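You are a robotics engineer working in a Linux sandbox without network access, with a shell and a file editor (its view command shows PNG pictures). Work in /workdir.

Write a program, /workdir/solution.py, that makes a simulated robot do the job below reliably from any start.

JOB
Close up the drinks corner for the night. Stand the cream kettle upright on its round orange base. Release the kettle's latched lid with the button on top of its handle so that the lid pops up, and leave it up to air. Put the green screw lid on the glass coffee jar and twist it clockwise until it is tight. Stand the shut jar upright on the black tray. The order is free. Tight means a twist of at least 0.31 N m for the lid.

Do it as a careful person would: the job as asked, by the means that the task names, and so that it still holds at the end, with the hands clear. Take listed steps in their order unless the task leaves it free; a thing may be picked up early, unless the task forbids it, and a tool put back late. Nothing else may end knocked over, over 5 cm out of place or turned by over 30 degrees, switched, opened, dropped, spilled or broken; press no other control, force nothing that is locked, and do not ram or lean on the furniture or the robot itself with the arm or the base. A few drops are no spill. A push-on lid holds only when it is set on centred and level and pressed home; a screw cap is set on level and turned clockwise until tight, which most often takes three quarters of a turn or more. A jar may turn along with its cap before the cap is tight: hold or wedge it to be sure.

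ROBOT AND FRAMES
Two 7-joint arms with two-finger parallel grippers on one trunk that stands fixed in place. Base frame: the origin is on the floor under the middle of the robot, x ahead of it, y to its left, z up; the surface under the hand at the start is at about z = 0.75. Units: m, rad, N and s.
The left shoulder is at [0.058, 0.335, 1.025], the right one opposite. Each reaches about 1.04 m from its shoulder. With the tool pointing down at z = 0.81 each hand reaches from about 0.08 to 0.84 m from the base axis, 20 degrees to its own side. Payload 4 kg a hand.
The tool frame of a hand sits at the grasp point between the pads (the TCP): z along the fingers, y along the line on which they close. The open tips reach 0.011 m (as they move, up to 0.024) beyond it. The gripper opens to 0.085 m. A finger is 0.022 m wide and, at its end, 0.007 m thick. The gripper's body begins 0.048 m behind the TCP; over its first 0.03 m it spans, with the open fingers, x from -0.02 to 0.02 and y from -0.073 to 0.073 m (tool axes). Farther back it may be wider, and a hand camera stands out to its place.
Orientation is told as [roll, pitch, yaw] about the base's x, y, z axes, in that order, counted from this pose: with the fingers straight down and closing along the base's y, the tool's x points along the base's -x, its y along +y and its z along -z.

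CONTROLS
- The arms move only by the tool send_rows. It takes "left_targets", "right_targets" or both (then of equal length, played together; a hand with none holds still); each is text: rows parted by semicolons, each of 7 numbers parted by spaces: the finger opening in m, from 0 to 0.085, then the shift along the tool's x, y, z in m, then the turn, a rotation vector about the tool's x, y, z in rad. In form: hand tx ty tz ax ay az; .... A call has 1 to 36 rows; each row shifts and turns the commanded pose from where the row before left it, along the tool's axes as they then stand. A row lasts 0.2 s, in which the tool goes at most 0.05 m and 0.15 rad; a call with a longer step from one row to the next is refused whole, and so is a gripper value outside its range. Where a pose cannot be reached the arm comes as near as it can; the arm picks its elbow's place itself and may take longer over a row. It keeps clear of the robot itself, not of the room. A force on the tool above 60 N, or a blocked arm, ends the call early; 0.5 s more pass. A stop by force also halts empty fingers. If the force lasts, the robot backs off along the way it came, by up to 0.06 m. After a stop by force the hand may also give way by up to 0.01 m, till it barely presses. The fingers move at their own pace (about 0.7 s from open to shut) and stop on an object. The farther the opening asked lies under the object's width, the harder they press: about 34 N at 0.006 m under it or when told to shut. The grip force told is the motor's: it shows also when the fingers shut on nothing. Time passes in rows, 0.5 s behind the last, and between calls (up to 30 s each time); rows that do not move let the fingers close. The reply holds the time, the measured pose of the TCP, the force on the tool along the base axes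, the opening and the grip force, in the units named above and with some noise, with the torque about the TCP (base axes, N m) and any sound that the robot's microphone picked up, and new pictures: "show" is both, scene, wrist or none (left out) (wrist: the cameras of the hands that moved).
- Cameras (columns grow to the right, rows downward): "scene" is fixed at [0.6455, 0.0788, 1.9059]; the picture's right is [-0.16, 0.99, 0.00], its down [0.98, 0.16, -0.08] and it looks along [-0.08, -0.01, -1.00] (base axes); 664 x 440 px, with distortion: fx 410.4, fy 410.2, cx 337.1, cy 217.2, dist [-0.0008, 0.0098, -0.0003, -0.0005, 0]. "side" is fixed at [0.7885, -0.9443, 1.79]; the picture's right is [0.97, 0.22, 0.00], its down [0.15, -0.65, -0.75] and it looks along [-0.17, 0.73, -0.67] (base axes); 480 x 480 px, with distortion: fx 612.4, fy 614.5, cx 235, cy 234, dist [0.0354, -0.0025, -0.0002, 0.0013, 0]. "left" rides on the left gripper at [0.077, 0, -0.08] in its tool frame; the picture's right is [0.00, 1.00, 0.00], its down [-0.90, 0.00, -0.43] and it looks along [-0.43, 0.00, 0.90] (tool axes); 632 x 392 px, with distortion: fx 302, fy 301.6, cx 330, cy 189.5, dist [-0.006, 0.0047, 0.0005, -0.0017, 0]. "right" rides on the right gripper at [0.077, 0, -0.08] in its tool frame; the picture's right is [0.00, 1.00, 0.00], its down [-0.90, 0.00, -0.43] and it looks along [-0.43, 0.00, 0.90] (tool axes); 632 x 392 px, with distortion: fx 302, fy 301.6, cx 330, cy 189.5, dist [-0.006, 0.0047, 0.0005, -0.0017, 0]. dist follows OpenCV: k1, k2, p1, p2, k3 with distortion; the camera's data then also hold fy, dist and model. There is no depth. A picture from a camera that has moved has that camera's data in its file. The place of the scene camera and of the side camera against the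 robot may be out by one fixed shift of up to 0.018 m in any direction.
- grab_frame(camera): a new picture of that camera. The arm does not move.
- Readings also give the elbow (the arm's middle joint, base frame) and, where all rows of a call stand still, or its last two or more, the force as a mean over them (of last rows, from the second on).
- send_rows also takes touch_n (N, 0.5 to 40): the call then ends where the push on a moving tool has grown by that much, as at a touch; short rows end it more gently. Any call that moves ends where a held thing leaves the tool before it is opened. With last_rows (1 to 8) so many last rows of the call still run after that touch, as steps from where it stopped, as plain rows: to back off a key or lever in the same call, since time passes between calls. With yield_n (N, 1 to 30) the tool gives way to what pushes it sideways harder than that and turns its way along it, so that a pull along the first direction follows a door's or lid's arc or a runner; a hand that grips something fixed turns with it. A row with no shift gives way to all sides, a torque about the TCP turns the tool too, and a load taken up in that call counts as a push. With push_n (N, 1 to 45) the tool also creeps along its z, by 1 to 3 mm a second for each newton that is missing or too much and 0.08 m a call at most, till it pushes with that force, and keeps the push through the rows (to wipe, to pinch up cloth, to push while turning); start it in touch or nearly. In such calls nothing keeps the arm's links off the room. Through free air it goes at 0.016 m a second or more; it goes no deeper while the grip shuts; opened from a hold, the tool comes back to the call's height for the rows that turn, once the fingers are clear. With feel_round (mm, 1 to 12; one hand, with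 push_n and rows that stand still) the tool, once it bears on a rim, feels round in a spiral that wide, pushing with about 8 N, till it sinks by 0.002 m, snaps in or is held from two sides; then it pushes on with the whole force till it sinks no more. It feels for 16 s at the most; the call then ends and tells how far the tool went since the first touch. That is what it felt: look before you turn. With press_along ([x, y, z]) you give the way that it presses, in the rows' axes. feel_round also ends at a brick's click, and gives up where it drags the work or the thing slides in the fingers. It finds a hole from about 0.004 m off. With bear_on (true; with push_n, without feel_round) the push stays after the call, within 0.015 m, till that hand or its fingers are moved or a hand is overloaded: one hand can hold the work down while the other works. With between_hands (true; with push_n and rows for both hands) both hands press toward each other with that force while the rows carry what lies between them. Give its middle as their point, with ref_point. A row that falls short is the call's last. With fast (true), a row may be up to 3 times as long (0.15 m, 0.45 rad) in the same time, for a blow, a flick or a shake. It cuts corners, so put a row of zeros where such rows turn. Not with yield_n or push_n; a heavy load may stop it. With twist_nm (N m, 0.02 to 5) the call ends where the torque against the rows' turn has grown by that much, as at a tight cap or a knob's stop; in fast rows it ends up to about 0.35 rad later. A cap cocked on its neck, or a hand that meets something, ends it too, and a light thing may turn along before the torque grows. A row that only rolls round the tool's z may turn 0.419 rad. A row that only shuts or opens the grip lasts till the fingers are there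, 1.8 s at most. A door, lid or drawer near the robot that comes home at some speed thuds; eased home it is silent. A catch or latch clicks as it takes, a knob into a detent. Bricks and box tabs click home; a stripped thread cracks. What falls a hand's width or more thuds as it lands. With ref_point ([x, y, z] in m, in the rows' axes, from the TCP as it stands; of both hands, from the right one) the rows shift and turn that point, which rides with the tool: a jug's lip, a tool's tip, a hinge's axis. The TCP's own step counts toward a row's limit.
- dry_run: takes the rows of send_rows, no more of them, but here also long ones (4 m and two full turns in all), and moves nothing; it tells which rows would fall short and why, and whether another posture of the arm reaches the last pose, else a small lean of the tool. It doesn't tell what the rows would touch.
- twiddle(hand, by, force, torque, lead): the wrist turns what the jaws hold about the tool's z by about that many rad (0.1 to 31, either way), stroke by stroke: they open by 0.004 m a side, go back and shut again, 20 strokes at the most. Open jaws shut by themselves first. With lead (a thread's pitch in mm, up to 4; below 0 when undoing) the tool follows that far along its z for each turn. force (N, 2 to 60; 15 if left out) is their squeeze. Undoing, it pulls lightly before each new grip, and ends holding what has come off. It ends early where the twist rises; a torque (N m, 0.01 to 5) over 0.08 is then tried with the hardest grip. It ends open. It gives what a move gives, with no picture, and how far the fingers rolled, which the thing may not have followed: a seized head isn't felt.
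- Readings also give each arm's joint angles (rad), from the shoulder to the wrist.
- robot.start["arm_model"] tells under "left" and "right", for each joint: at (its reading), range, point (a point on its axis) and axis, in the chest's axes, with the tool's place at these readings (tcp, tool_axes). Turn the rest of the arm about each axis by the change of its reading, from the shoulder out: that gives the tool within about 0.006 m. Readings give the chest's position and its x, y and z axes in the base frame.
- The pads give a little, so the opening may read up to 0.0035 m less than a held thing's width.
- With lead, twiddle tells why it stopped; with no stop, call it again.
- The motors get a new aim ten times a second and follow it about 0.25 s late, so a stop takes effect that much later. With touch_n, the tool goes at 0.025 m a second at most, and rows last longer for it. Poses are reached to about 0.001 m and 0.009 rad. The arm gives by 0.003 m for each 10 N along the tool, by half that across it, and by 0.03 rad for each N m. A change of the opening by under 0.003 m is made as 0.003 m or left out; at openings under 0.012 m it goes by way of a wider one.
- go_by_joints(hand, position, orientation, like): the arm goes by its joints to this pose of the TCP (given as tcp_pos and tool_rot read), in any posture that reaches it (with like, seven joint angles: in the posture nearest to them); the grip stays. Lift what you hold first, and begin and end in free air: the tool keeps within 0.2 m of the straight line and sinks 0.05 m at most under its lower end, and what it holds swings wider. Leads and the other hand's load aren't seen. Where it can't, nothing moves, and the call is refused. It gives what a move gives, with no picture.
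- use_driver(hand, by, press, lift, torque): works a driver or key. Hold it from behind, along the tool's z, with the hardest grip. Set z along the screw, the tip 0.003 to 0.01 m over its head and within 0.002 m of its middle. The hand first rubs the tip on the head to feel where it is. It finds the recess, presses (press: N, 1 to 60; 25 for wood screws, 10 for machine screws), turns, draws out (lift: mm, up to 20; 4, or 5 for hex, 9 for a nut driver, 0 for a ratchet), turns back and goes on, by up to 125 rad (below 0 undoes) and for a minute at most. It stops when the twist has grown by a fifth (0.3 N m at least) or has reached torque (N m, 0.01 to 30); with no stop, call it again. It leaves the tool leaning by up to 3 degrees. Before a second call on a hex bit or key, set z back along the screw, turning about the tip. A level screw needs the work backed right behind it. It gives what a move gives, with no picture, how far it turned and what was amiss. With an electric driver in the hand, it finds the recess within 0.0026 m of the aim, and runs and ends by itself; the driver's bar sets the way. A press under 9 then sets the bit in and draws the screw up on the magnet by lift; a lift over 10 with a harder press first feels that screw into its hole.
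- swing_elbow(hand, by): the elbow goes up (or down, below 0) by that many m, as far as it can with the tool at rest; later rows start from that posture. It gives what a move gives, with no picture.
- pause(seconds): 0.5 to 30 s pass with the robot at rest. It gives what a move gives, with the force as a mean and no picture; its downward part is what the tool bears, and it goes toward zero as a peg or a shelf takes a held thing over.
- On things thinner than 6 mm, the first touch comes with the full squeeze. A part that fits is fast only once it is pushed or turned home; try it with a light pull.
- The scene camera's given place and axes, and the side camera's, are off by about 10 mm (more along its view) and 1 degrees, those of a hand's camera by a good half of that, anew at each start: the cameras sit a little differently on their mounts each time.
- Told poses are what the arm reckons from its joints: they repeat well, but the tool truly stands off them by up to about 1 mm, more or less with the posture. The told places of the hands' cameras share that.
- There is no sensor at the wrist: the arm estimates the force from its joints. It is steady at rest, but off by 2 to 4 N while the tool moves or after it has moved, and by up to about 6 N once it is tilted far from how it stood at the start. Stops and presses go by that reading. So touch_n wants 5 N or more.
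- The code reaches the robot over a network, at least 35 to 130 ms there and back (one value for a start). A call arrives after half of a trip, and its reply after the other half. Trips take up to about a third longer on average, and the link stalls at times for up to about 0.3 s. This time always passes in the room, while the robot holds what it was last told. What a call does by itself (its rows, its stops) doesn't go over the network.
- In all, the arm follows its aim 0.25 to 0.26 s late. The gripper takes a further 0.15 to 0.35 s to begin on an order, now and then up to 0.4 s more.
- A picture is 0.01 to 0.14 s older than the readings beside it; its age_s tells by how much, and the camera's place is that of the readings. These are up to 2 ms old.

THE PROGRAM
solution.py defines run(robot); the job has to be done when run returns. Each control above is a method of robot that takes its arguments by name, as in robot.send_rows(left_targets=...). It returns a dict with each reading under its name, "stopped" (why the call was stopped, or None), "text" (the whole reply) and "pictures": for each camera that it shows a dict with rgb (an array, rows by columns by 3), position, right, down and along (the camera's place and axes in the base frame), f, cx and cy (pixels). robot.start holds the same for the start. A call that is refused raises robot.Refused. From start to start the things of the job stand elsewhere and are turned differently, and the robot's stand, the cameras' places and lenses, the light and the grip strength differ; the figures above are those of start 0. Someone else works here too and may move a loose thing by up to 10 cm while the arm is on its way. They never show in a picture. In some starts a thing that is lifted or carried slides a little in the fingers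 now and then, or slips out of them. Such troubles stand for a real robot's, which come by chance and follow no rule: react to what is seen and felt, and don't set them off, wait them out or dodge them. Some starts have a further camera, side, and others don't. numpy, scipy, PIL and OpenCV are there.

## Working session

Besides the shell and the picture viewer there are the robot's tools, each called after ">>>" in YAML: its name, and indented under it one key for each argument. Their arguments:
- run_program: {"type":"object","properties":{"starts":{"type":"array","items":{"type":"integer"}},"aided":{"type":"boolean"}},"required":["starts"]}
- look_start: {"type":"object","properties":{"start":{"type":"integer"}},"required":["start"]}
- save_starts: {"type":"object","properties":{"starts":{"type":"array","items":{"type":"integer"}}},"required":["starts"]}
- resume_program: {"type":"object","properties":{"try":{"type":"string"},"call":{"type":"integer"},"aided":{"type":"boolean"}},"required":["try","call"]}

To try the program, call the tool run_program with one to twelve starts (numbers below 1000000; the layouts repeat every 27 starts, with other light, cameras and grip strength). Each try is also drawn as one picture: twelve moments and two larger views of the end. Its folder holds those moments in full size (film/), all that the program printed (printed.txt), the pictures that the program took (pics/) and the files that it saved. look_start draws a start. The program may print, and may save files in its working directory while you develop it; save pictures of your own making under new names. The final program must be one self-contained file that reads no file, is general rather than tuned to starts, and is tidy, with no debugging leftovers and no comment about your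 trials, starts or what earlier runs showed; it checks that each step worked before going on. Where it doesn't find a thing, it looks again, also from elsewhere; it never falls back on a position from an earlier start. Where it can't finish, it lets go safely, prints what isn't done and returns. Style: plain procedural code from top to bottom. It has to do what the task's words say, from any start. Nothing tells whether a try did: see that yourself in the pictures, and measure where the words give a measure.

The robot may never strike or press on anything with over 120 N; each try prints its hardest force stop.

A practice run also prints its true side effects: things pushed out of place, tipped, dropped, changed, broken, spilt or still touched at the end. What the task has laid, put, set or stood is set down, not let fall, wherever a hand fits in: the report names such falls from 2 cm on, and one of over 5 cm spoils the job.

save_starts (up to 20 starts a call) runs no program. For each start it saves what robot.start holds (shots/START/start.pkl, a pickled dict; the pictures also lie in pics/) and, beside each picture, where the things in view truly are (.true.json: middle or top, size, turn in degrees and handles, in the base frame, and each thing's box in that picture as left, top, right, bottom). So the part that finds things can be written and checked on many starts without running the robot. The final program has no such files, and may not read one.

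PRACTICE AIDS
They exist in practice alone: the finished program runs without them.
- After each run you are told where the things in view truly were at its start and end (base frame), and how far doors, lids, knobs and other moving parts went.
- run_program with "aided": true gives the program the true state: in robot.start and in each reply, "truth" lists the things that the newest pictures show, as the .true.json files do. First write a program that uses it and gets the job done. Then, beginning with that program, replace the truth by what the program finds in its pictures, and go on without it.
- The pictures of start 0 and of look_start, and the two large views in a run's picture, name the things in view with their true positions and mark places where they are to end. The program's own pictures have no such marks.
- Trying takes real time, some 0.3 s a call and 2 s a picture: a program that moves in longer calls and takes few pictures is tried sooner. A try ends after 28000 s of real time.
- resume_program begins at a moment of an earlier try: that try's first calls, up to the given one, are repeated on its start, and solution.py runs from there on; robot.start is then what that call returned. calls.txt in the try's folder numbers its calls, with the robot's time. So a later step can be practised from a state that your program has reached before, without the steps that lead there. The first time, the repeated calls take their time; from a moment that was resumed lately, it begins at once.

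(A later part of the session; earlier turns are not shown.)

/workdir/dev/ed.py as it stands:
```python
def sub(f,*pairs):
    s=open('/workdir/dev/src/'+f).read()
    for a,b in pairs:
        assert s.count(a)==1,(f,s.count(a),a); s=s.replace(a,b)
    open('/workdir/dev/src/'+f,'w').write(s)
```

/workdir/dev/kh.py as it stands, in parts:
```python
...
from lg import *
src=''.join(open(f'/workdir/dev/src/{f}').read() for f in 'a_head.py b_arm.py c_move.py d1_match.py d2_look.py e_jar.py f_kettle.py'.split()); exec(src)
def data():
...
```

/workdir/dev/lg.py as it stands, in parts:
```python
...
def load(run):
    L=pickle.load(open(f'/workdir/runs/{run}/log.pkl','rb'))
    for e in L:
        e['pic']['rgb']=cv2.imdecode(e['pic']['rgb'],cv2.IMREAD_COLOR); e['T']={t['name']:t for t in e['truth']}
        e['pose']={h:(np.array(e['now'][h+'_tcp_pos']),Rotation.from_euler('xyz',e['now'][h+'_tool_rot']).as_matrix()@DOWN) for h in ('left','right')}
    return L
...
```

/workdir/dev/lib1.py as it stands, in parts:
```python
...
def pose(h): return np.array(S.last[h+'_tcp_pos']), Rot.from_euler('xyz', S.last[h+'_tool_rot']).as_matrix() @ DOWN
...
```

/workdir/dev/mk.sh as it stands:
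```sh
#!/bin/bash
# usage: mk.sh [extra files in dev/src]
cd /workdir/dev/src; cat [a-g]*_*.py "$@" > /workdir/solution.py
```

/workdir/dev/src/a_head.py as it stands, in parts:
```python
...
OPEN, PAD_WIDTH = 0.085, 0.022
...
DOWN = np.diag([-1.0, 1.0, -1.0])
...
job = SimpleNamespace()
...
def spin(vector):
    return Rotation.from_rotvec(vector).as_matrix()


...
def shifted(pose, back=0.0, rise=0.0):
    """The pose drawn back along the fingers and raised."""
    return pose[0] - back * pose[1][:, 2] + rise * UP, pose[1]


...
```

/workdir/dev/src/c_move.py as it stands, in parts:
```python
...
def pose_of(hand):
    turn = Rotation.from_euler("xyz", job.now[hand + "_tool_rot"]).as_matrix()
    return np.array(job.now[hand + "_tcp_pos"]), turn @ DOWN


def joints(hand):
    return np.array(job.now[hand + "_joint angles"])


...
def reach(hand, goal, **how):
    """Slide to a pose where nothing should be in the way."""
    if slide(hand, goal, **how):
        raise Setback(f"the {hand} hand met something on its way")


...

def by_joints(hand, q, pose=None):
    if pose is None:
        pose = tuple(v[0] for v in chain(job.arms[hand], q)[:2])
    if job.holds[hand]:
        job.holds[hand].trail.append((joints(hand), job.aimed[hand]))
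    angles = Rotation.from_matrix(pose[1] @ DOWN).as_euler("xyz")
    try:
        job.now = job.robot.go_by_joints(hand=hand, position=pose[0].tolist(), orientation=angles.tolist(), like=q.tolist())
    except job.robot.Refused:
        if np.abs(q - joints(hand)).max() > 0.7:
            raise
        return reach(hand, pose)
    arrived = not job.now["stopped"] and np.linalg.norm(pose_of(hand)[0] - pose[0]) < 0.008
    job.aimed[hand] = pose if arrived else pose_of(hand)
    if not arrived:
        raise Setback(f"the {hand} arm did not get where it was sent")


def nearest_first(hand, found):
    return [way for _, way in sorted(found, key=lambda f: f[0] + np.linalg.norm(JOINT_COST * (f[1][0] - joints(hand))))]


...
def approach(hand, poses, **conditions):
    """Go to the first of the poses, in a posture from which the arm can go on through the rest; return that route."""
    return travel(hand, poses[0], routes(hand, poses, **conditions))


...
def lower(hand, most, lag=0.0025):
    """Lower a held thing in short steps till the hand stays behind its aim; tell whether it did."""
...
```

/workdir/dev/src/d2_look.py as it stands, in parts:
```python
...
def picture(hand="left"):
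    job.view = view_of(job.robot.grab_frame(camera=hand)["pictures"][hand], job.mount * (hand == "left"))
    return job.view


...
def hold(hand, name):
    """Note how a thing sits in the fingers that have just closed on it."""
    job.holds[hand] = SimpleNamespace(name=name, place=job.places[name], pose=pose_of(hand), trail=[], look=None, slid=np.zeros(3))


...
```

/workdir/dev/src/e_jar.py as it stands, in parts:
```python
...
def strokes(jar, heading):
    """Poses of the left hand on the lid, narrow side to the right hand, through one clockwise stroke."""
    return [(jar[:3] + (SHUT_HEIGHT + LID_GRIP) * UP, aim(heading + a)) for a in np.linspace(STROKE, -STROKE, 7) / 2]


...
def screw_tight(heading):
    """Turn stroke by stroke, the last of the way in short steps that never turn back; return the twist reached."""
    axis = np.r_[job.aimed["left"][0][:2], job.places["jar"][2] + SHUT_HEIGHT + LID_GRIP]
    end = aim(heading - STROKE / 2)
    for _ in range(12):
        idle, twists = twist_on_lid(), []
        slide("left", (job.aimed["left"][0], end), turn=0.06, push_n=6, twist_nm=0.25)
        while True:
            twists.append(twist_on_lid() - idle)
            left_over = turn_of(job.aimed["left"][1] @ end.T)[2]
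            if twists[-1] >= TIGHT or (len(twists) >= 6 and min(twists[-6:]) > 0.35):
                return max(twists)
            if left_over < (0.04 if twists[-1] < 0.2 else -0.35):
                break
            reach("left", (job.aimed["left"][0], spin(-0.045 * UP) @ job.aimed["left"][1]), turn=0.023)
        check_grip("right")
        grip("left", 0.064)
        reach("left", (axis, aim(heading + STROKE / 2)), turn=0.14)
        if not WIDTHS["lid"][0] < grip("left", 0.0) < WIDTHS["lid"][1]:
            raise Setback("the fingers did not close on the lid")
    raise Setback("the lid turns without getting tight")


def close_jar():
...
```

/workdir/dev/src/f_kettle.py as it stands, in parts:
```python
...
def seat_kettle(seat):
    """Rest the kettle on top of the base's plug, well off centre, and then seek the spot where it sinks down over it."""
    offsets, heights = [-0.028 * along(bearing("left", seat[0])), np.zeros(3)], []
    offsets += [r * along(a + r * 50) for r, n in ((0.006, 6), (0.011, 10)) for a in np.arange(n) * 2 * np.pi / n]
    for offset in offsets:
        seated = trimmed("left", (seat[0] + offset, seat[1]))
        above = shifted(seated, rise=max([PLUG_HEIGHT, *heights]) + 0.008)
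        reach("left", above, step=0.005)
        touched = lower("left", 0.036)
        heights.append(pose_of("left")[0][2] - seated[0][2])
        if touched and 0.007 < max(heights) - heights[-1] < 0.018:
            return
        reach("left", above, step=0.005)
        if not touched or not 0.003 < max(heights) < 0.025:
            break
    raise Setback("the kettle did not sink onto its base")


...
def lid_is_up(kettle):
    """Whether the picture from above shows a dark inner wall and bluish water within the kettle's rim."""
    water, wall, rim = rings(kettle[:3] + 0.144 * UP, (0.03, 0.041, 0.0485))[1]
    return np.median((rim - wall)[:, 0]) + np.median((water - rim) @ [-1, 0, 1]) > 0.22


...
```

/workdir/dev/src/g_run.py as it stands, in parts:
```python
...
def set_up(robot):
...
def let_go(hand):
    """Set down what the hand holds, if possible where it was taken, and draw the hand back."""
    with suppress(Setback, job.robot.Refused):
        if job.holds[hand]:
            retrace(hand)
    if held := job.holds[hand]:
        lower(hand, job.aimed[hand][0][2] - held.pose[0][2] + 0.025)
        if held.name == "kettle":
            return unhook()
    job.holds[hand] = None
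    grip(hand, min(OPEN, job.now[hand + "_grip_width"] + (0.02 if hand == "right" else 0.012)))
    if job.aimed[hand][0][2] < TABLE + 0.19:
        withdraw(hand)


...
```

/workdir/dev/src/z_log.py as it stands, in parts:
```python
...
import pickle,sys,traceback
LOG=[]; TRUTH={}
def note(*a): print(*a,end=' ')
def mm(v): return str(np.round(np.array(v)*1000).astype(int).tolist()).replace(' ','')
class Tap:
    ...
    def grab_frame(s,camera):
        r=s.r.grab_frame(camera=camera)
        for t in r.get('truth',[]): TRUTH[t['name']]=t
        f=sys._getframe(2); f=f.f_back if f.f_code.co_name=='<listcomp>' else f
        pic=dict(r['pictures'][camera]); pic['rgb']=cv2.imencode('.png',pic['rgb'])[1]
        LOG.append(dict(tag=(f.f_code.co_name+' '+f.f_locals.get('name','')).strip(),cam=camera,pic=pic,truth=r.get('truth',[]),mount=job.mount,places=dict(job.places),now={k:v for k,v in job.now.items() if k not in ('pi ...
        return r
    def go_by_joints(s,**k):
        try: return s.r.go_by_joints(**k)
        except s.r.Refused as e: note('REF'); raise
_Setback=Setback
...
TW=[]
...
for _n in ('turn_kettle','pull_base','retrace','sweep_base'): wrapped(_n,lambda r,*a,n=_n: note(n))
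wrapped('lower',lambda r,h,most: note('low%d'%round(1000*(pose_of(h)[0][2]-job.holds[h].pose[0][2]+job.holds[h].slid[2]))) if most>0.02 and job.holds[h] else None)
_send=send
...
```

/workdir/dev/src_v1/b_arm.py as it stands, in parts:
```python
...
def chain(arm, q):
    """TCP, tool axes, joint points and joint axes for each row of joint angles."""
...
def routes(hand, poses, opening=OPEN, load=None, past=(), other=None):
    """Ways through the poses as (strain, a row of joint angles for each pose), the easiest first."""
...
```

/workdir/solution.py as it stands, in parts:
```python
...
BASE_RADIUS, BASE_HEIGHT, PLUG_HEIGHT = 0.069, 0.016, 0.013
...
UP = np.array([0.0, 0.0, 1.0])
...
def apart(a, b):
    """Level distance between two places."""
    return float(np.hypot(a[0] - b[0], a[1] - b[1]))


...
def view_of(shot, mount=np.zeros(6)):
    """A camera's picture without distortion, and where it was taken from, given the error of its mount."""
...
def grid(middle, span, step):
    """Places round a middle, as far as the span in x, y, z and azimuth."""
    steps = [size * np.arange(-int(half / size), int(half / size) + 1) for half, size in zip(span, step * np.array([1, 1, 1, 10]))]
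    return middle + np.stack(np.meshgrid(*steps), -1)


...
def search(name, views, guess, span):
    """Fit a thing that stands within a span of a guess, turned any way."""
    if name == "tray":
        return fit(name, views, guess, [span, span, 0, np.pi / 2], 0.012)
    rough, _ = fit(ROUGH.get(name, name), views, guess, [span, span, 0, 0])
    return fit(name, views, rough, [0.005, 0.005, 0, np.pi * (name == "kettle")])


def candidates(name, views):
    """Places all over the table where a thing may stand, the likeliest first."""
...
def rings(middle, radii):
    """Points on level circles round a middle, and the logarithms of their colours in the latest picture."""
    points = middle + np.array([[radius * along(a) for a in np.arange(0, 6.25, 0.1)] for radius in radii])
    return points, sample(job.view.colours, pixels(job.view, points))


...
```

View /workdir/tmp/v.png

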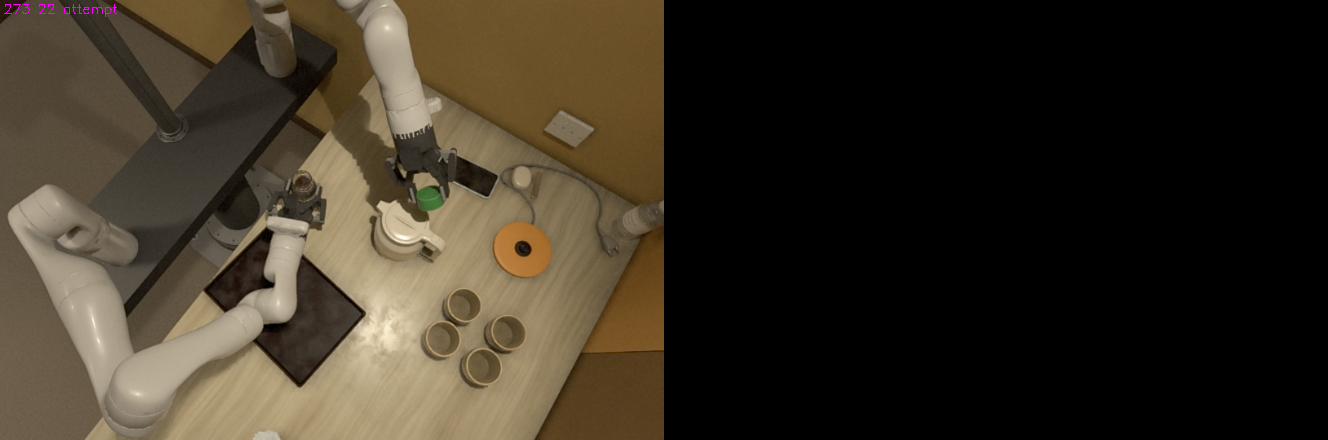

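```bash
cd /workdir; cat > dev/mkexp.py <<'E'
import sys; sys.path.insert(0,'/workdir/dev')
from lg import *
def mkexp(run,i,body):
    e=load(run)[i]
    open('/workdir/dev/src/z_exp.py','w').write(f'''
def run(robot):
    robot=Tap(robot); set_up(robot)
    job.mount=np.array({np.round(e['mount'],5).tolist()}); job.places={{k:np.array(v) for k,v in { {k:np.round(v,4).tolist() for k,v in e['places'].items()} }.items()}}
'''+body)
E
python3 - <<'E'
import sys; sys.path.insert(0,'/workdir/dev')
from mkexp import *
from ed import sub
sub('z_log.py',("note('REF'); raise","note('REF'); REFS.append((str(e),k,joints('left'),joints('right'))); pickle.dump(REFS,open('refs.pkl','wb')); raise"),("LOG=[]; TRUTH={}","LOG=[]; TRUTH={}; REFS=[]"))
mkexp('035_start273',22,'''    job.opening=dict(left=0.0,right=0.0); hold('left','lid'); hold('right','jar')
    R=pose_of('right')[1]; heading=np.arctan2(R[1,2],R[0,2]); poses=strokes(job.places['jar'],heading)
    try: approach("left", [shifted(poses[0], rise=0.06), shifted(poses[0], rise=0.03), *poses], opening=0.065, past=["jar"])
    except Setback as e: print(e)
    for t,k,a,b in REFS: print(t,np.round(k['position'],3),np.round(k['like'],2),np.round(a,2))
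    print(np.round(joints('left'),2))
''')
E
dev/mk.sh z_log.py z_exp.py
```

```text
(no output)
```

>>> resume_program:
  try: "035_start273"
  call: 73

```text
start 273: the program ran to its end; ended at 175 s after 6 calls; force stops 0; side effects: coffee jar is still touched; coffee jar/cap is still touched; picture: runs/036_start273/film.png
truly, at the start (base frame, m): electric kettle middle [0.63, 0.089, 0.824], turned 0.0 degrees; kettle base top [0.873, 0.234, 0.766], turned -147.0 degrees; kettle lid middle [0.613, 0.089, 0.896], turned to 0.0 degrees (shut 0.0, open 80.0); coffee jar middle [0.358, 0.048, 0.804], turned 59.0 degrees; tea tray top [0.479, -0.198, 0.755], turned -8.0 degrees; desk light switch rocker middle [0.18, 0.484, 1.143], turned to 7.0 degrees (shut -7.0, open 7.0); leather tray middle [0.479, -0.198, 0.761], turned -8.0 degrees
truly, at the end (base frame, m): electric kettle middle [0.63, 0.089, 0.824], turned 0.0 degrees; kettle base top [0.873, 0.234, 0.766], turned -147.0 degrees; kettle lid middle [0.613, 0.089, 0.896], turned to 0.0 degrees (shut 0.0, open 80.0); coffee jar middle [0.358, 0.048, 0.804], turned 59.0 degrees; tea tray top [0.479, -0.198, 0.755], turned -8.0 degrees; lid middle [0.666, 0.12, 1.01], turned -116.0 degrees; kettle lid button middle [0.686, 0.089, 0.898], slid to -0.0 (shut 0.0, open 0.003); kettle switch middle [0.692, 0.089, 0.765], turned to -0.0 degrees (shut 0.0, open 14.0); leather tray middle [0.479, -0.198, 0.761], turned -8.0 degrees; stoneware cup middle [0.819, 0.025, 0.785], turned 44.0 degrees; top desk drawer middle [0.509, -0.17, 0.613], slid to 0.0 (shut 0.0, open 0.36); mobile phone middle [0.663, 0.329, 0.755], turned -84.0 degrees; stoneware cup middle [0.818, -0.063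, 0.785], turned 111.0 degrees; kettle base middle [0.873, 0.234, 0.764], turned -147.0 degrees; stoneware cup middle [0.927, 0.029, 0.785], turned -90.0 degrees; earbud case lid middle [0.782, 0.396, 0.77], turned to -0.0 degrees (shut 0.0, open 100.0)
truly, parts that move: kettle lid turns from 0 (shut) to 80 (open) degrees: 0 at the start, 0 to 0 on the way, 0 at the end; desk light switch rocker turns from -7 (shut) to 7 (open) degrees: 7 at the start, 7 to 7 on the way, 7 at the end; kettle lid button slides from 0 (shut) to 3 (open) mm: -0 at the start, -0 to -0 on the way, -0 at the end; kettle switch turns from 0 (shut) to 14 (open) degrees: -0 at the start, -0 to -0 on the way, -0 at the end; earbud case lid turns from 0 (shut) to 100 (open) degrees: -0 at the start, -0 to -0 on the way, -0 at the end; top desk drawer slides from 0 (shut) to 360 (open) mm: 0 at the start, 0 to 0 on the way, 0 at the end; middle desk drawer slides from 0 (shut) to 360 (open) mm: 0 at the start, 0 to 0 on the way, 0 at the end
REF REF REF REF the left arm finds no free way
it found no way there; nothing moved [0.679 0.059 1.12 ] [ 0.57  0.32  0.14  1.77 -1.6  -0.06 -1.1 ] [ 0.94  0.53  0.95  1.77 -0.48  1.09 -1.4 ]
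it found no way there; nothing moved [0.686 0.084 1.171] [ 0.5   0.26  0.08  1.75 -1.54 -0.13 -1.18] [ 0.94  0.53  0.95  1.77 -0.48  1.09 -1.4 ]
it found no way there; nothing moved [0.604 0.318 1.066] [ 1.2   0.22  1.23  2.13  2.29 -0.03 -1.02] [ 1.08  0.38  1.1   1.95  0.91  0.53 -1.22]
it found no way there; nothing moved [0.65  0.095 1.024] [ 0.58  0.42 -0.03  1.85 -1.6  -0.48 -0.89] [ 0.82  0.4   0.52  1.9  -0.24  0.03 -1.16]
[ 0.82  0.4   0.52  1.9  -0.24  0.03 -1.16]
```

```bash
cd /workdir; python3 - <<'E'
import sys; sys.path.insert(0,'/workdir/dev')
from mkexp import *
mkexp('035_start273',22,'''    job.opening=dict(left=0.0,right=0.0); hold('left','lid'); hold('right','jar')
    R=pose_of('right')[1]; heading=np.arctan2(R[1,2],R[0,2]); poses=strokes(job.places['jar'],heading)
    found=routes("left", [shifted(poses[0], rise=0.06), shifted(poses[0], rise=0.03), *poses], opening=0.065, past=["jar"])
    print(len(found),[np.round(w[0],2).tolist() for w in nearest_first('left',found)[:3]],job.arms['left'].range[:,1])
    here=joints('left'); goal=nearest_first('left',found)[0][0]
    for q in np.linspace(here,goal,9)[1:]:
        p,R=(v[0] for v in chain(job.arms['left'],q)[:2])
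        try: job.now=robot.go_by_joints(hand='left',position=p.tolist(),orientation=Rotation.from_matrix(R@DOWN).as_euler('xyz').tolist(),like=q.tolist())
        except robot.Refused: pass
        print(np.round(q,2),np.round(joints('left')-q,2),mm(p),round(job.now['clock']))
''')
E
dev/mk.sh z_log.py z_exp.py
```

```text
(no output)
```

>>> resume_program:
  try: "035_start273"
  call: 73

```text
start 273: the program ran to its end; ended at 180 s after 8 calls; force stops 0; side effects: coffee jar is still touched; coffee jar/cap is still touched; picture: runs/037_start273/film.png
truly, at the start (base frame, m): electric kettle middle [0.63, 0.089, 0.824], turned 0.0 degrees; kettle base top [0.873, 0.234, 0.766], turned -147.0 degrees; kettle lid middle [0.613, 0.089, 0.896], turned to 0.0 degrees (shut 0.0, open 80.0); coffee jar middle [0.358, 0.048, 0.804], turned 59.0 degrees; tea tray top [0.479, -0.198, 0.755], turned -8.0 degrees; desk light switch rocker middle [0.18, 0.484, 1.143], turned to 7.0 degrees (shut -7.0, open 7.0); leather tray middle [0.479, -0.198, 0.761], turned -8.0 degrees
truly, at the end (base frame, m): electric kettle middle [0.63, 0.089, 0.824], turned 0.0 degrees; kettle base top [0.873, 0.234, 0.766], turned -147.0 degrees; kettle lid middle [0.613, 0.089, 0.896], turned to 0.0 degrees (shut 0.0, open 80.0); coffee jar middle [0.358, 0.048, 0.804], turned 59.0 degrees; tea tray top [0.479, -0.198, 0.755], turned -8.0 degrees; lid middle [0.357, 0.05, 0.909], turned -17.0 degrees; leather tray middle [0.479, -0.198, 0.761], turned -8.0 degrees; kettle lid button middle [0.686, 0.089, 0.898], slid to -0.0 (shut 0.0, open 0.003); kettle switch middle [0.692, 0.089, 0.765], turned to -0.0 degrees (shut 0.0, open 14.0); mobile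 phone middle [0.663, 0.329, 0.755], turned -84.0 degrees
truly, parts that move: kettle lid turns from 0 (shut) to 80 (open) degrees: 0 at the start, 0 to 0 on the way, 0 at the end; desk light switch rocker turns from -7 (shut) to 7 (open) degrees: 7 at the start, 7 to 7 on the way, 7 at the end; kettle lid button slides from 0 (shut) to 3 (open) mm: -0 at the start, -0 to -0 on the way, -0 at the end; kettle switch turns from 0 (shut) to 14 (open) degrees: -0 at the start, -0 to -0 on the way, -0 at the end; earbud case lid turns from 0 (shut) to 100 (open) degrees: -0 at the start, -0 to -0 on the way, -0 at the end
15 [[1.46, 0.52, 1.03, 1.84, 2.63, -1.07, 0.07], [1.35, 0.46, 0.84, 1.84, 2.75, -1.02, -0.05], [0.19, 0.51, -0.81, 1.8, -2.72, -1.02, -0.86]] [3.05433 2.19911 3.05433 2.53073 3.05433 2.04204 3.05433]
[ 1.01  0.53  0.96  1.78 -0.09  0.82 -1.22] [-0.    0.   -0.    0.   -0.   -0.    0.01] [538,275,954] 167
[ 1.07  0.53  0.97  1.79  0.3   0.55 -1.04] [-0.  0. -0. -0. -0.  0.  0.] [620,284,1012] 168
[ 1.14  0.53  0.98  1.8   0.69  0.28 -0.85] [ 0.01  0.01  0.01 -0.   -0.02 -0.    0.02] [681,220,1068] 170
[ 1.2   0.53  0.99  1.81  1.08  0.01 -0.67] [ 0.01  0.01  0.02  0.01 -0.13 -0.02  0.12] [695,112,1090] 172
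[ 1.27  0.53  1.    1.82  1.47 -0.26 -0.48] [-0.04 -0.03 -0.08 -0.   -0.01  0.05  0.03] [649,5,1066] 174
[ 1.33  0.52  1.01  1.82  1.85 -0.53 -0.3 ] [-0.03 -0.02 -0.05 -0.    0.03  0.03 -0.02] [558,-52,1010] 176
[ 1.4   0.52  1.02  1.83  2.24 -0.8  -0.11] [-0.02 -0.02 -0.04 -0.    0.03  0.02 -0.02] [450,-35,951] 178
[ 1.46  0.52  1.03  1.84  2.63 -1.07  0.07] [-0.02 -0.01 -0.02  0.    0.01  0.01 -0.01] [358,50,924] 180
```

```bash
cd /workdir; python3 - <<'E'
import sys; sys.path.insert(0,'/workdir/dev')
from ed import sub
sub('c_move.py',('''def by_joints(hand, q, pose=None):
    if pose is None:''','''def by_joints(hand, q, pose=None, split=True):
    """Go to a posture; where that is refused, in short stages, or in a straight line if it is near."""
    if pose is None:'''),
('''        if np.abs(q - joints(hand)).max() > 0.7:
            raise
        return reach(hand, pose)
''','''        far = np.abs(q - joints(hand)).max()
        if far < 0.7:
            return reach(hand, pose)
        if not split:
            raise
        for stage in np.linspace(joints(hand), q, int(far / 0.35) + 2)[1:-1]:
            by_joints(hand, stage, split=False)
        return by_joints(hand, q, pose, split=False)
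'''))
sub('f_kettle.py',('''    """Whether the picture from above shows a dark inner wall and bluish water within the kettle's rim."""
    water, wall, rim = rings(kettle[:3] + 0.144 * UP, (0.03, 0.041, 0.0485))[1]
    return np.median((rim - wall)[:, 0]) + np.median((water - rim) @ [-1, 0, 1]) > 0.22
''','''    """Whether the picture from above shows a dark inner wall and bluish water within a rim at or near the kettle's."""
    for place in grid(kettle, [0.0125, 0.0125, 0, 0], 0.002).reshape(-1, 4):
        water, wall, rim = rings(place[:3] + 0.144 * UP, (0.03, 0.041, 0.0485))[1]
        if np.median((rim - wall)[:, 0]) + np.median((water - rim) @ [-1, 0, 1]) > 0.4:
            return True
    return False
'''),('touched = lower("left", 0.036)','touched = lower("left", 0.036, lag=0.004)'),
('0.007 < max(heights) - heights[-1] < 0.018','0.0065 < heights[0] - heights[-1] < 0.019'),
('rise=max([PLUG_HEIGHT, *heights]) + 0.008','rise=max([PLUG_HEIGHT, *heights[:1]]) + 0.009'),
('not 0.003 < max(heights) < 0.025','not 0.003 < heights[0] < 0.025'),
('((0.006, 6), (0.011, 10))','((0.007, 6), (0.013, 10))'))
sub('z_log.py',("lambda r,h,most: note('low","lambda r,h,most: note('low"))
E
dev/mk.sh; python3 - <<'E'
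import sys; sys.path[:0]=['/workdir/dev','/workdir']
from lg import *
import solution as Z
L=load('035_start272'); V=[Z.view_of(e['pic']) for e in L[:6]]
for p in Z.candidates('jar',V): print(np.round(p,3), np.round(Z.search('jar',V,p,0.016)[1],2))
V=[Z.view_of(e['pic']) for e in L[8:14]]
for p in Z.candidates('jar',V): print(np.round(p,3), np.round(Z.search('jar',V,p,0.016)[1],2))
E
python3 dev/sh.py 035_start272:0,1,2,3,4,6
```

```text
[ 0.62  -0.245  0.75   0.   ] 0.09
[0.515 0.1   0.75  0.   ] 0.27
[1.055 0.405 0.75  0.   ] 0.14
[ 0.45  -0.235  0.75   0.   ] 0.13
[0.525 0.095 0.75  0.   ] 0.27
[ 0.83 -0.03  0.75  0.  ] 0.17
[ 0.595 -0.26   0.75   0.   ] 0.06
[ 0.45 -0.24  0.75  0.  ] 0.12
```

View /workdir/tmp/v.png

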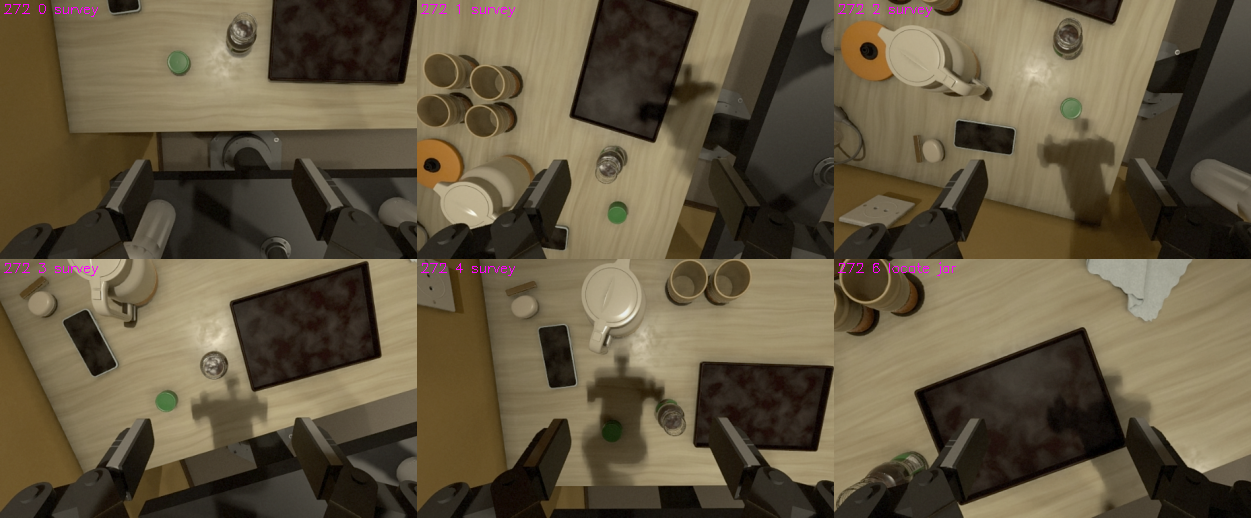

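```bash
cd /workdir; cat > dev/rr.py <<'E'
import sys,glob,time; sys.path[:0]=['/workdir/dev','/workdir']
from lg import *
import solution as Z
seen=set(); out={n:[] for n in Z.VIEWS}
for r in sorted(glob.glob('/workdir/runs/0[23]*/log.pkl'))[::-1]:
    r=r.split('/')[-2]
    if int(r[:3])<25 or r[4:] in seen: continue
    L=load(r)
    if len(L)<30 or L[0]['tag']!='survey': continue
    seen.add(r[4:]); V=[Z.view_of(e['pic']) for e in L[:6] if e['tag']=='survey']
    for n in Z.VIEWS:
        ix=[i for i,e in enumerate(L) if e['tag']=='locate '+n]
        if not ix: continue
        j=next((i for i in range(ix[0]+1,len(L)) if L[i]['tag'] not in('locate '+n,'survey')),None)
        true=L[j]['places'][n]; t=time.time()
        C=[Z.search(n,V,p,0.016) for p in Z.candidates(n,V)]
        d=[Z.apart(p,true) for p,s in C]; best=int(np.argmax([s for p,s in C]))
        if d[0]>0.02 or d[best]>0.02: print(r,n,np.round(d,3),np.round([s for p,s in C],2))
        out[n].append((d[0]<0.02,d[best]<0.02,time.time()-t))
for n in out: print(n,len(out[n]),np.sum(out[n],0)[:2],np.mean(out[n],0)[2])
E
timeout 570 python3 dev/rr.py
```

```text
035_start294 tray [0.068 0.006 0.169 0.059] [0.44 0.63 0.42 0.37]
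035_start289 jar [0.003 0.4   0.383 0.327] [0.24 0.13 0.28 0.16]
035_start289 tray [0.053 0.005 0.071 0.072] [0.4  0.53 0.37 0.4 ]
035_start286 jar [0.001 0.547 0.573 0.665] [0.22 0.25 0.18 0.24]
035_start272 jar [0.354 0.003 0.616 0.331] [0.09 0.27 0.14 0.13]
033_start53 tray [0.043 0.011 0.067 0.073] [0.39 0.66 0.37 0.41]
030_start28 jar [0.007 0.194 0.288 0.624] [0.19 0.14 0.08 0.19]
028_start125 tray [0.046 0.003 0.071 0.567] [0.39 0.71 0.53 0.21]
028_start118 jar [0.01  0.474 0.509 0.594] [0.22 0.11 0.12 0.25]
027_start80 tray [0.045 0.012 0.073 0.08 ] [0.41 0.62 0.35 0.36]Traceback (most recent call last):
  File "/workdir/dev/rr.py", line 15, in <module>
    true=L[j]['places'][n]; t=time.time()
         ~~~~^^^^^^^^^^
KeyError: 'places'
```

```bash
cd /workdir; cat > dev/src/z_exp.py <<'E'

def run(robot):
    r=robot.grab_frame(camera='scene')
    print([(t['centre'],t['yaw']) for t in r['truth'] if t['name']=='electric kettle'],robot.start['left_tcp_pos'],robot.start['left_grip_width'],robot.start['left_wrist_force'],robot.start['stopped'])
E
dev/mk.sh z_log.py z_exp.py
```

```text
(no output)
```

>>> resume_program:
  try: "033_start126"
  call: 203
  aided: true

```text
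start 126: the program ran to its end; ended at 371 s after 1 calls; force stops 0; side effects: none; picture: runs/038_start126/film.png
truly, at the start (base frame, m): electric kettle middle [0.66, 0.182, 0.824], turned -162.0 degrees; kettle base top [0.912, 0.405, 0.766], turned -90.0 degrees; kettle lid middle [0.676, 0.187, 0.896], turned to 0.0 degrees (shut 0.0, open 80.0); coffee jar middle [0.379, 0.244, 0.804], turned -172.0 degrees; tea tray top [0.426, -0.125, 0.755], turned -174.0 degrees; desk light switch rocker middle [0.18, 0.485, 1.143], turned to 7.0 degrees (shut -7.0, open 7.0); leather tray middle [0.426, -0.125, 0.761], turned -174.0 degrees; kettle lid button middle [0.607, 0.165, 0.898], slid to -0.0 (shut 0.0, open 0.003); lid middle [0.47, 0.2, 0.763], turned -90.0 degrees; kettle switch middle [0.601, 0.163, 0.765], turned to -0.0 degrees (shut 0.0, open 14.0)
truly, at the end (base frame, m): electric kettle middle [0.556, 0.124, 0.824], turned -131.0 degrees; kettle base top [0.912, 0.405, 0.766], turned -90.0 degrees; kettle lid middle [0.566, 0.137, 0.896], turned to 0.0 degrees (shut 0.0, open 80.0); coffee jar middle [0.425, -0.127, 0.809], turned -134.0 degrees; tea tray top [0.426, -0.125, 0.755], turned -174.0 degrees; kettle lid button middle [0.519, 0.082, 0.898], slid to -0.0 (shut 0.0, open 0.003); kettle switch middle [0.515, 0.077, 0.765], turned to 0.0 degrees (shut 0.0, open 14.0); mobile phone middle [0.663, 0.329, 0.755], turned -84.0 degrees; stoneware cup middle [0.819, 0.025, 0.785], turned 44.0 degrees; lid middle [0.425, -0.127, 0.853], turned 165.0 degrees; earbud case lid middle [0.782, 0.396, 0.77], turned to -0.0 degrees (shut 0.0, open 100.0); earbud case middle [0.782, 0.396, 0.757], turned -66.0 degrees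; leather tray middle [0.426, -0.125, 0.761], turned -174.0 degrees; teaspoon middle [0.632, -0.678, 0.757], turned -2.0 degrees; stoneware cup middle [0.818, -0.063, 0.785], turned 111.0 degrees; lipstick middle [0.824, 0.403, 0.755], turned -74.0 degrees
truly, parts that move: kettle lid turns from 0 (shut) to 80 (open) degrees: 0 at the start, 0 to 0 on the way, 0 at the end; desk light switch rocker turns from -7 (shut) to 7 (open) degrees: 7 at the start, 7 to 7 on the way, 7 at the end; kettle lid button slides from 0 (shut) to 3 (open) mm: -0 at the start, -0 to -0 on the way, -0 at the end; kettle switch turns from 0 (shut) to 14 (open) degrees: -0 at the start, -0 to -0 on the way, 0 at the end; earbud case lid turns from 0 (shut) to 100 (open) degrees: -0 at the start, -0 to -0 on the way, -0 at the end
[([0.556, 0.124, 0.824], -131.0)] [0.5583, 0.1824, 0.9507] 0.0435 [-0.3, -0.1, 0.2] None
```

```bash
cd /workdir; grep -o -H -E "slid (lid|jar) \[[^]]*\]" runs/0[23]*/printed.txt | sed 's/runs.//; s/.printed.txt:slid//' | tr '\n' ';'; echo; grep -o -H -E "(feel[0-9]+ )*turned[0-9]+" runs/0[23]*/printed.txt | sed 's/runs.//; s/.printed.txt//; s/_start/_/' | tr '\n' ';'
```

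```text
027_start61 jar [3,6,-3];027_start61 jar [1,1,0];027_start61 jar [0,7,-2];027_start61 jar [0,0,0];027_start80 lid [-2,0,11];028_start118 lid [0,1,8];028_start118 jar [0,-3,-1];028_start131 lid [0,0,4];030_start61 jar [3,5,-7];030_start61 jar [1,0,-3];030_start61 jar [2,3,-5];030_start61 jar [1,0,-4];030_start61 jar [3,-3,-2];030_start61 jar [2,4,-8];031_start53 lid [2,-17,-3];031_start53 lid [-4,-13,-2];031_start53 lid [-6,-10,-1];031_start53 lid [0,3,14];031_start53 lid [0,0,4];031_start61 jar [-2,3,-3];035_start274 lid [-1,0,3];035_start274 jar [0,-1,-37];035_start274 jar [-2,4,-2];035_start274 jar [1,-2,-1];
030_126:turned271;030_129:turned271;030_28:turned264;030_61:turned268;031_126:feel18 turned448;031_129:feel6 turned259;031_53:feel4 turned279;031_61:turned273;033_126:feel5 turned272;033_129:turned272;033_53:feel18 turned291;033_61:turned271;035_270:turned272;035_271:feel6 turned273;035_272:feel6 turned265;035_273:feel18 turned339;035_274:turned271;035_275:turned267;035_283:feel6 turned264;035_286:feel4 turned265;035_289:feel7 turned271;035_294:turned269;
```

```bash
cd /workdir; python3 - <<'E'
import sys; sys.path.insert(0,'/workdir/dev')
from mkexp import *
L=load('035_start270'); i=[k for k,e in enumerate(L) if e['tag']=='locate lid'][-1]; print(i,L[i]['now']['clock'],L[i]['now']['right_grip_width'])
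mkexp('035_start270',i,'''    job.opening=dict(left=OPEN,right=0.0); hold('right','jar')
    R=pose_of('right')[1]; heading=np.arctan2(R[1,2],R[0,2])
    global lid_approach,take_jar
    la=lid_approach
    def lid_approach(lid,**c):
        P=la(lid,**c); return [(p+0.004*UP,R@spin([0,np.radians(TILT),0])) for p,R in P]
    take_jar=lambda screwing: heading
    try: close_jar()
    except Setback as e: print(e)
    print([(t[0],round(t[1],2),t[3]) for t in TW][::3]); picture('right'); print(TRUTH.get('lid'))
    pickle.dump(LOG,open('log.pkl','wb'))
TILT=10
''')
t=L[i]['now']['clock']
print([l.strip() for l in open('runs/035_start270/calls.txt') if abs(float(l.split()[1])-t)<3])
E
dev/mk.sh z_log.py z_exp.py
```

```text
19 141.1 0.0636
['60 141.1 s go_by_joints', '61 141.2 s grab_frame', '62 143.9 s send_rows']
```

>>> resume_program:
  try: "035_start270"
  call: 61
  aided: true

```text
start 270: the program ran to its end; ended at 257 s after 55 calls; force stops 0; side effects: coffee jar is still touched; coffee jar/cap is still touched; picture: runs/039_start270/film.png
truly, at the start (base frame, m): electric kettle middle [0.74, 0.123, 0.824], turned -90.0 degrees; kettle base top [0.933, 0.252, 0.766], turned -9.0 degrees; kettle lid middle [0.74, 0.14, 0.896], turned to 0.0 degrees (shut 0.0, open 80.0); coffee jar middle [0.383, 0.208, 0.804], turned 120.0 degrees; tea tray top [0.479, -0.115, 0.755], turned 96.0 degrees; desk light switch rocker middle [0.23, 0.484, 1.143], turned to 7.0 degrees (shut -7.0, open 7.0); leather tray middle [0.479, -0.115, 0.761], turned 96.0 degrees; lid middle [0.52, 0.2, 0.763], turned -90.0 degrees; kettle lid button middle [0.74, 0.067, 0.898], slid to -0.0 (shut 0.0, open 0.003); mobile phone middle [0.713,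 0.329, 0.755], turned -84.0 degrees
truly, at the end (base frame, m): electric kettle middle [0.74, 0.123, 0.824], turned -90.0 degrees; kettle base top [0.933, 0.252, 0.766], turned -9.0 degrees; kettle lid middle [0.74, 0.14, 0.896], turned to 0.0 degrees (shut 0.0, open 80.0); coffee jar middle [0.383, 0.206, 0.804], turned 117.0 degrees; tea tray top [0.479, -0.115, 0.755], turned 96.0 degrees; lid middle [0.382, 0.208, 0.865], turned -4.0 degrees; leather tray middle [0.479, -0.115, 0.761], turned 96.0 degrees; mobile phone middle [0.713, 0.329, 0.755], turned -84.0 degrees; kettle switch middle [0.74, 0.061, 0.765], turned to -0.0 degrees (shut 0.0, open 14.0); kettle lid button middle [0.74, 0.067, 0.898], slid to -0.0 (shut 0.0, open 0.003); desk light switch rocker middle [0.23, 0.484, 1.143], turned to 7.0 degrees (shut -7.0, open 7.0)
truly, parts that move: kettle lid turns from 0 (shut) to 80 (open) degrees: 0 at the start, 0 to 0 on the way, 0 at the end; desk light switch rocker turns from -7 (shut) to 7 (open) degrees: 7 at the start, 7 to 7 on the way, 7 at the end; kettle lid button slides from 0 (shut) to 3 (open) mm: -0 at the start, -0 to -0 on the way, -0 at the end; kettle switch turns from 0 (shut) to 14 (open) degrees: -0 at the start, -0 to -0 on the way, -0 at the end; earbud case lid turns from 0 (shut) to 100 (open) degrees: -0 at the start, -0 to -0 on the way, -0 at the end
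feel10 slid lid [2,-1,3] feel17 feel5 feel17 feel9 feel14 the lid did not go over the neck
[]
{'name': 'lid', 'centre': [0.382, 0.208, 0.865], 'size': [0.053, 0.053, 0.026], 'yaw': -4.0, 'tilt': 7, 'foot_top_z': [0.848, 0.882]}
```

```bash
cd /workdir; sed -i 's/^TILT=10/TILT=6/' dev/src/z_exp.py; dev/mk.sh z_log.py z_exp.py
```

```text
(no output)
```

>>> resume_program:
  try: "035_start270"
  call: 61
  aided: true

```text
start 270: the program ran to its end; ended at 324 s after 77 calls; force stops 0; side effects: coffee jar is still touched; picture: runs/040_start270/film.png
truly, at the start (base frame, m): electric kettle middle [0.74, 0.123, 0.824], turned -90.0 degrees; kettle base top [0.933, 0.252, 0.766], turned -9.0 degrees; kettle lid middle [0.74, 0.14, 0.896], turned to 0.0 degrees (shut 0.0, open 80.0); coffee jar middle [0.383, 0.208, 0.804], turned 120.0 degrees; tea tray top [0.479, -0.115, 0.755], turned 96.0 degrees; desk light switch rocker middle [0.23, 0.484, 1.143], turned to 7.0 degrees (shut -7.0, open 7.0); leather tray middle [0.479, -0.115, 0.761], turned 96.0 degrees; lid middle [0.52, 0.2, 0.763], turned -90.0 degrees; kettle lid button middle [0.74, 0.067, 0.898], slid to -0.0 (shut 0.0, open 0.003); mobile phone middle [0.713, 0.329, 0.755], turned -84.0 degrees
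truly, at the end (base frame, m): electric kettle middle [0.74, 0.123, 0.824], turned -90.0 degrees; kettle base top [0.933, 0.252, 0.766], turned -9.0 degrees; kettle lid middle [0.74, 0.14, 0.896], turned to 0.0 degrees (shut 0.0, open 80.0); coffee jar middle [0.382, 0.207, 0.804], turned 115.0 degrees; tea tray top [0.479, -0.115, 0.755], turned 96.0 degrees; lid middle [0.382, 0.207, 0.849], turned 87.0 degrees; leather tray middle [0.479, -0.115, 0.761], turned 96.0 degrees; mobile phone middle [0.713, 0.329, 0.755], turned -84.0 degrees; desk light switch rocker middle [0.23, 0.484, 1.143], turned to 7.0 degrees (shut -7.0, open 7.0); kettle switch middle [0.74, 0.061, 0.765], turned to -0.0 degrees (shut 0.0, open 14.0); kettle lid button middle [0.74, 0.067, 0.898], slid to -0.0 (shut 0.0, open 0.003)
truly, parts that move: kettle lid turns from 0 (shut) to 80 (open) degrees: 0 at the start, 0 to 0 on the way, 0 at the end; desk light switch rocker turns from -7 (shut) to 7 (open) degrees: 7 at the start, 7 to 7 on the way, 7 at the end; kettle lid button slides from 0 (shut) to 3 (open) mm: -0 at the start, -0 to -0 on the way, -0 at the end; kettle switch turns from 0 (shut) to 14 (open) degrees: -0 at the start, -0 to -0 on the way, -0 at the end; earbud case lid turns from 0 (shut) to 100 (open) degrees: -0 at the start, -0 to -0 on the way, -0 at the end
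feel17 feel17 feel3 feel17 feel17 feel17 turned272 F43/39 The lid is screwed on with 0.90 N m.
[(np.float64(59.0), -0.07, np.float64(0.8707)), (np.float64(-37.0), 0.0, np.float64(0.8607)), (np.float64(-4.4), 0.25, np.float64(0.8615)), (np.float64(-12.0), 0.4, np.float64(0.8615)), (np.float64(-19.4), 0.61, np.float64(0.8615))]
{'name': 'lid', 'centre': [0.382, 0.207, 0.849], 'size': [0.053, 0.053, 0.026], 'yaw': 87.0, 'tilt': 1, 'foot_top_z': [0.835, 0.862]}
```

```bash
cd /workdir; python3 - <<'E'
import pickle,numpy as np,glob
for r in ['031_start53','033_start53','035_start270','035_start274','035_start283','035_start289','033_start61','035_start271','035_start286']:
    T=pickle.load(open(f'runs/{r}/tw.pkl','rb')); lines=sorted({t[7] for t in T}); k=max(i for i,t in enumerate(T) if t[7]==lines[0]); idle=T[k]
    print(r[4:],'F%d/%d'%(T[-1][4],T[-1][5]),'idle %.2f/%.2f'%idle[1:3],' '.join('%d:%.2f/%.2f'%(t[0],t[1]-idle[1],t[2]-idle[2]) for t in T[k+1:][-9:]))
E
```

```text
start53 F21/18 idle -0.12/0.03 3:0.33/0.18 0:0.26/-0.04 -1:0.39/0.15 -4:0.54/0.20 -6:0.54/0.28 -9:0.61/0.31 -11:0.63/0.35 -14:0.55/0.39 -16:0.57/0.39
start53 F20/18 idle -0.26/0.12 -12:0.42/0.29 -14:0.40/0.33 -17:0.39/0.16 -19:0.46/0.37 -22:0.48/0.40 -24:0.52/0.29 -27:0.63/0.40 -29:0.67/0.29 -32:0.75/0.46
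start270 F42/41 idle -0.13/0.24 -5:0.25/0.11 -7:0.32/0.18 -10:0.43/0.26 -12:0.51/0.27 -15:0.59/0.33 -17:0.59/0.36 -20:0.62/0.40 -22:0.64/0.38 -25:0.64/0.42
start274 F34/34 idle 0.03/-0.39 4:-0.32/-0.22 3:0.36/0.44 0:0.42/0.50 -1:0.45/0.55 -4:0.53/0.57 -6:0.47/0.61 -9:0.51/0.59
start283 F40/40 idle -0.11/-0.64 13:-0.28/-0.02 11:0.34/0.33 8:0.41/0.38 6:0.43/0.42 3:0.42/0.43 1:0.49/0.54 -1:0.52/0.60 -3:0.46/0.58
start289 F37/36 idle 0.00/0.21 -36:-0.24/-0.14 -37:0.17/0.26 -40:0.33/0.26 -43:0.32/0.39 -45:0.48/0.41 -47:0.51/0.46 -50:0.53/0.49 -52:0.61/0.54 -55:0.48/0.53
start61 F36/36 idle -0.03/-0.05 -50:0.02/-0.20 -52:0.34/0.25 -54:0.29/0.28 -57:0.37/0.34 -59:0.44/0.39 -62:0.48/0.44 -64:0.44/0.48 -67:0.44/0.49 -69:0.62/0.53
start271 F38/39 idle -0.01/-0.01 -66:0.31/0.21 -69:0.34/0.25 -72:0.37/0.33 -74:0.36/0.39 -77:0.40/0.44 -79:0.52/0.48 -82:0.57/0.48 -84:0.55/0.49 -86:1.04/1.00
start286 F29/28 idle -0.20/-0.05 1:0.15/-0.01 0:0.32/0.12 -3:0.44/0.12 -5:0.51/0.26 -7:0.62/0.29 -10:0.59/0.35 -13:0.70/0.39 -15:0.80/0.45 -18:0.73/0.49
```

```bash
cd /workdir; python3 - <<'E'
import sys; sys.path.insert(0,'/workdir/dev')
from ed import sub
sub('e_jar.py',('(len(twists) >= 6 and min(twists[-6:]) > 0.35)','(len(twists) >= 7 and min(twists[-7:]) > 0.35)'))
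sub('g_run.py',('held.pose[0][2] + 0.025)','held.pose[0][2] + 0.015)'))
E
dev/mk.sh; timeout 300 python3 dev/fake.py 3,24 | cut -c1-200; dev/mk.sh z_log.py
```

```text
3 288s 143 calls cpu 4 sv 6 cal 7 turn_kettle pulled 0.000 
24 283s 153 calls cpu 4 sv 6 cal 7 turn_kettle pull_base pulled 0.035 
```

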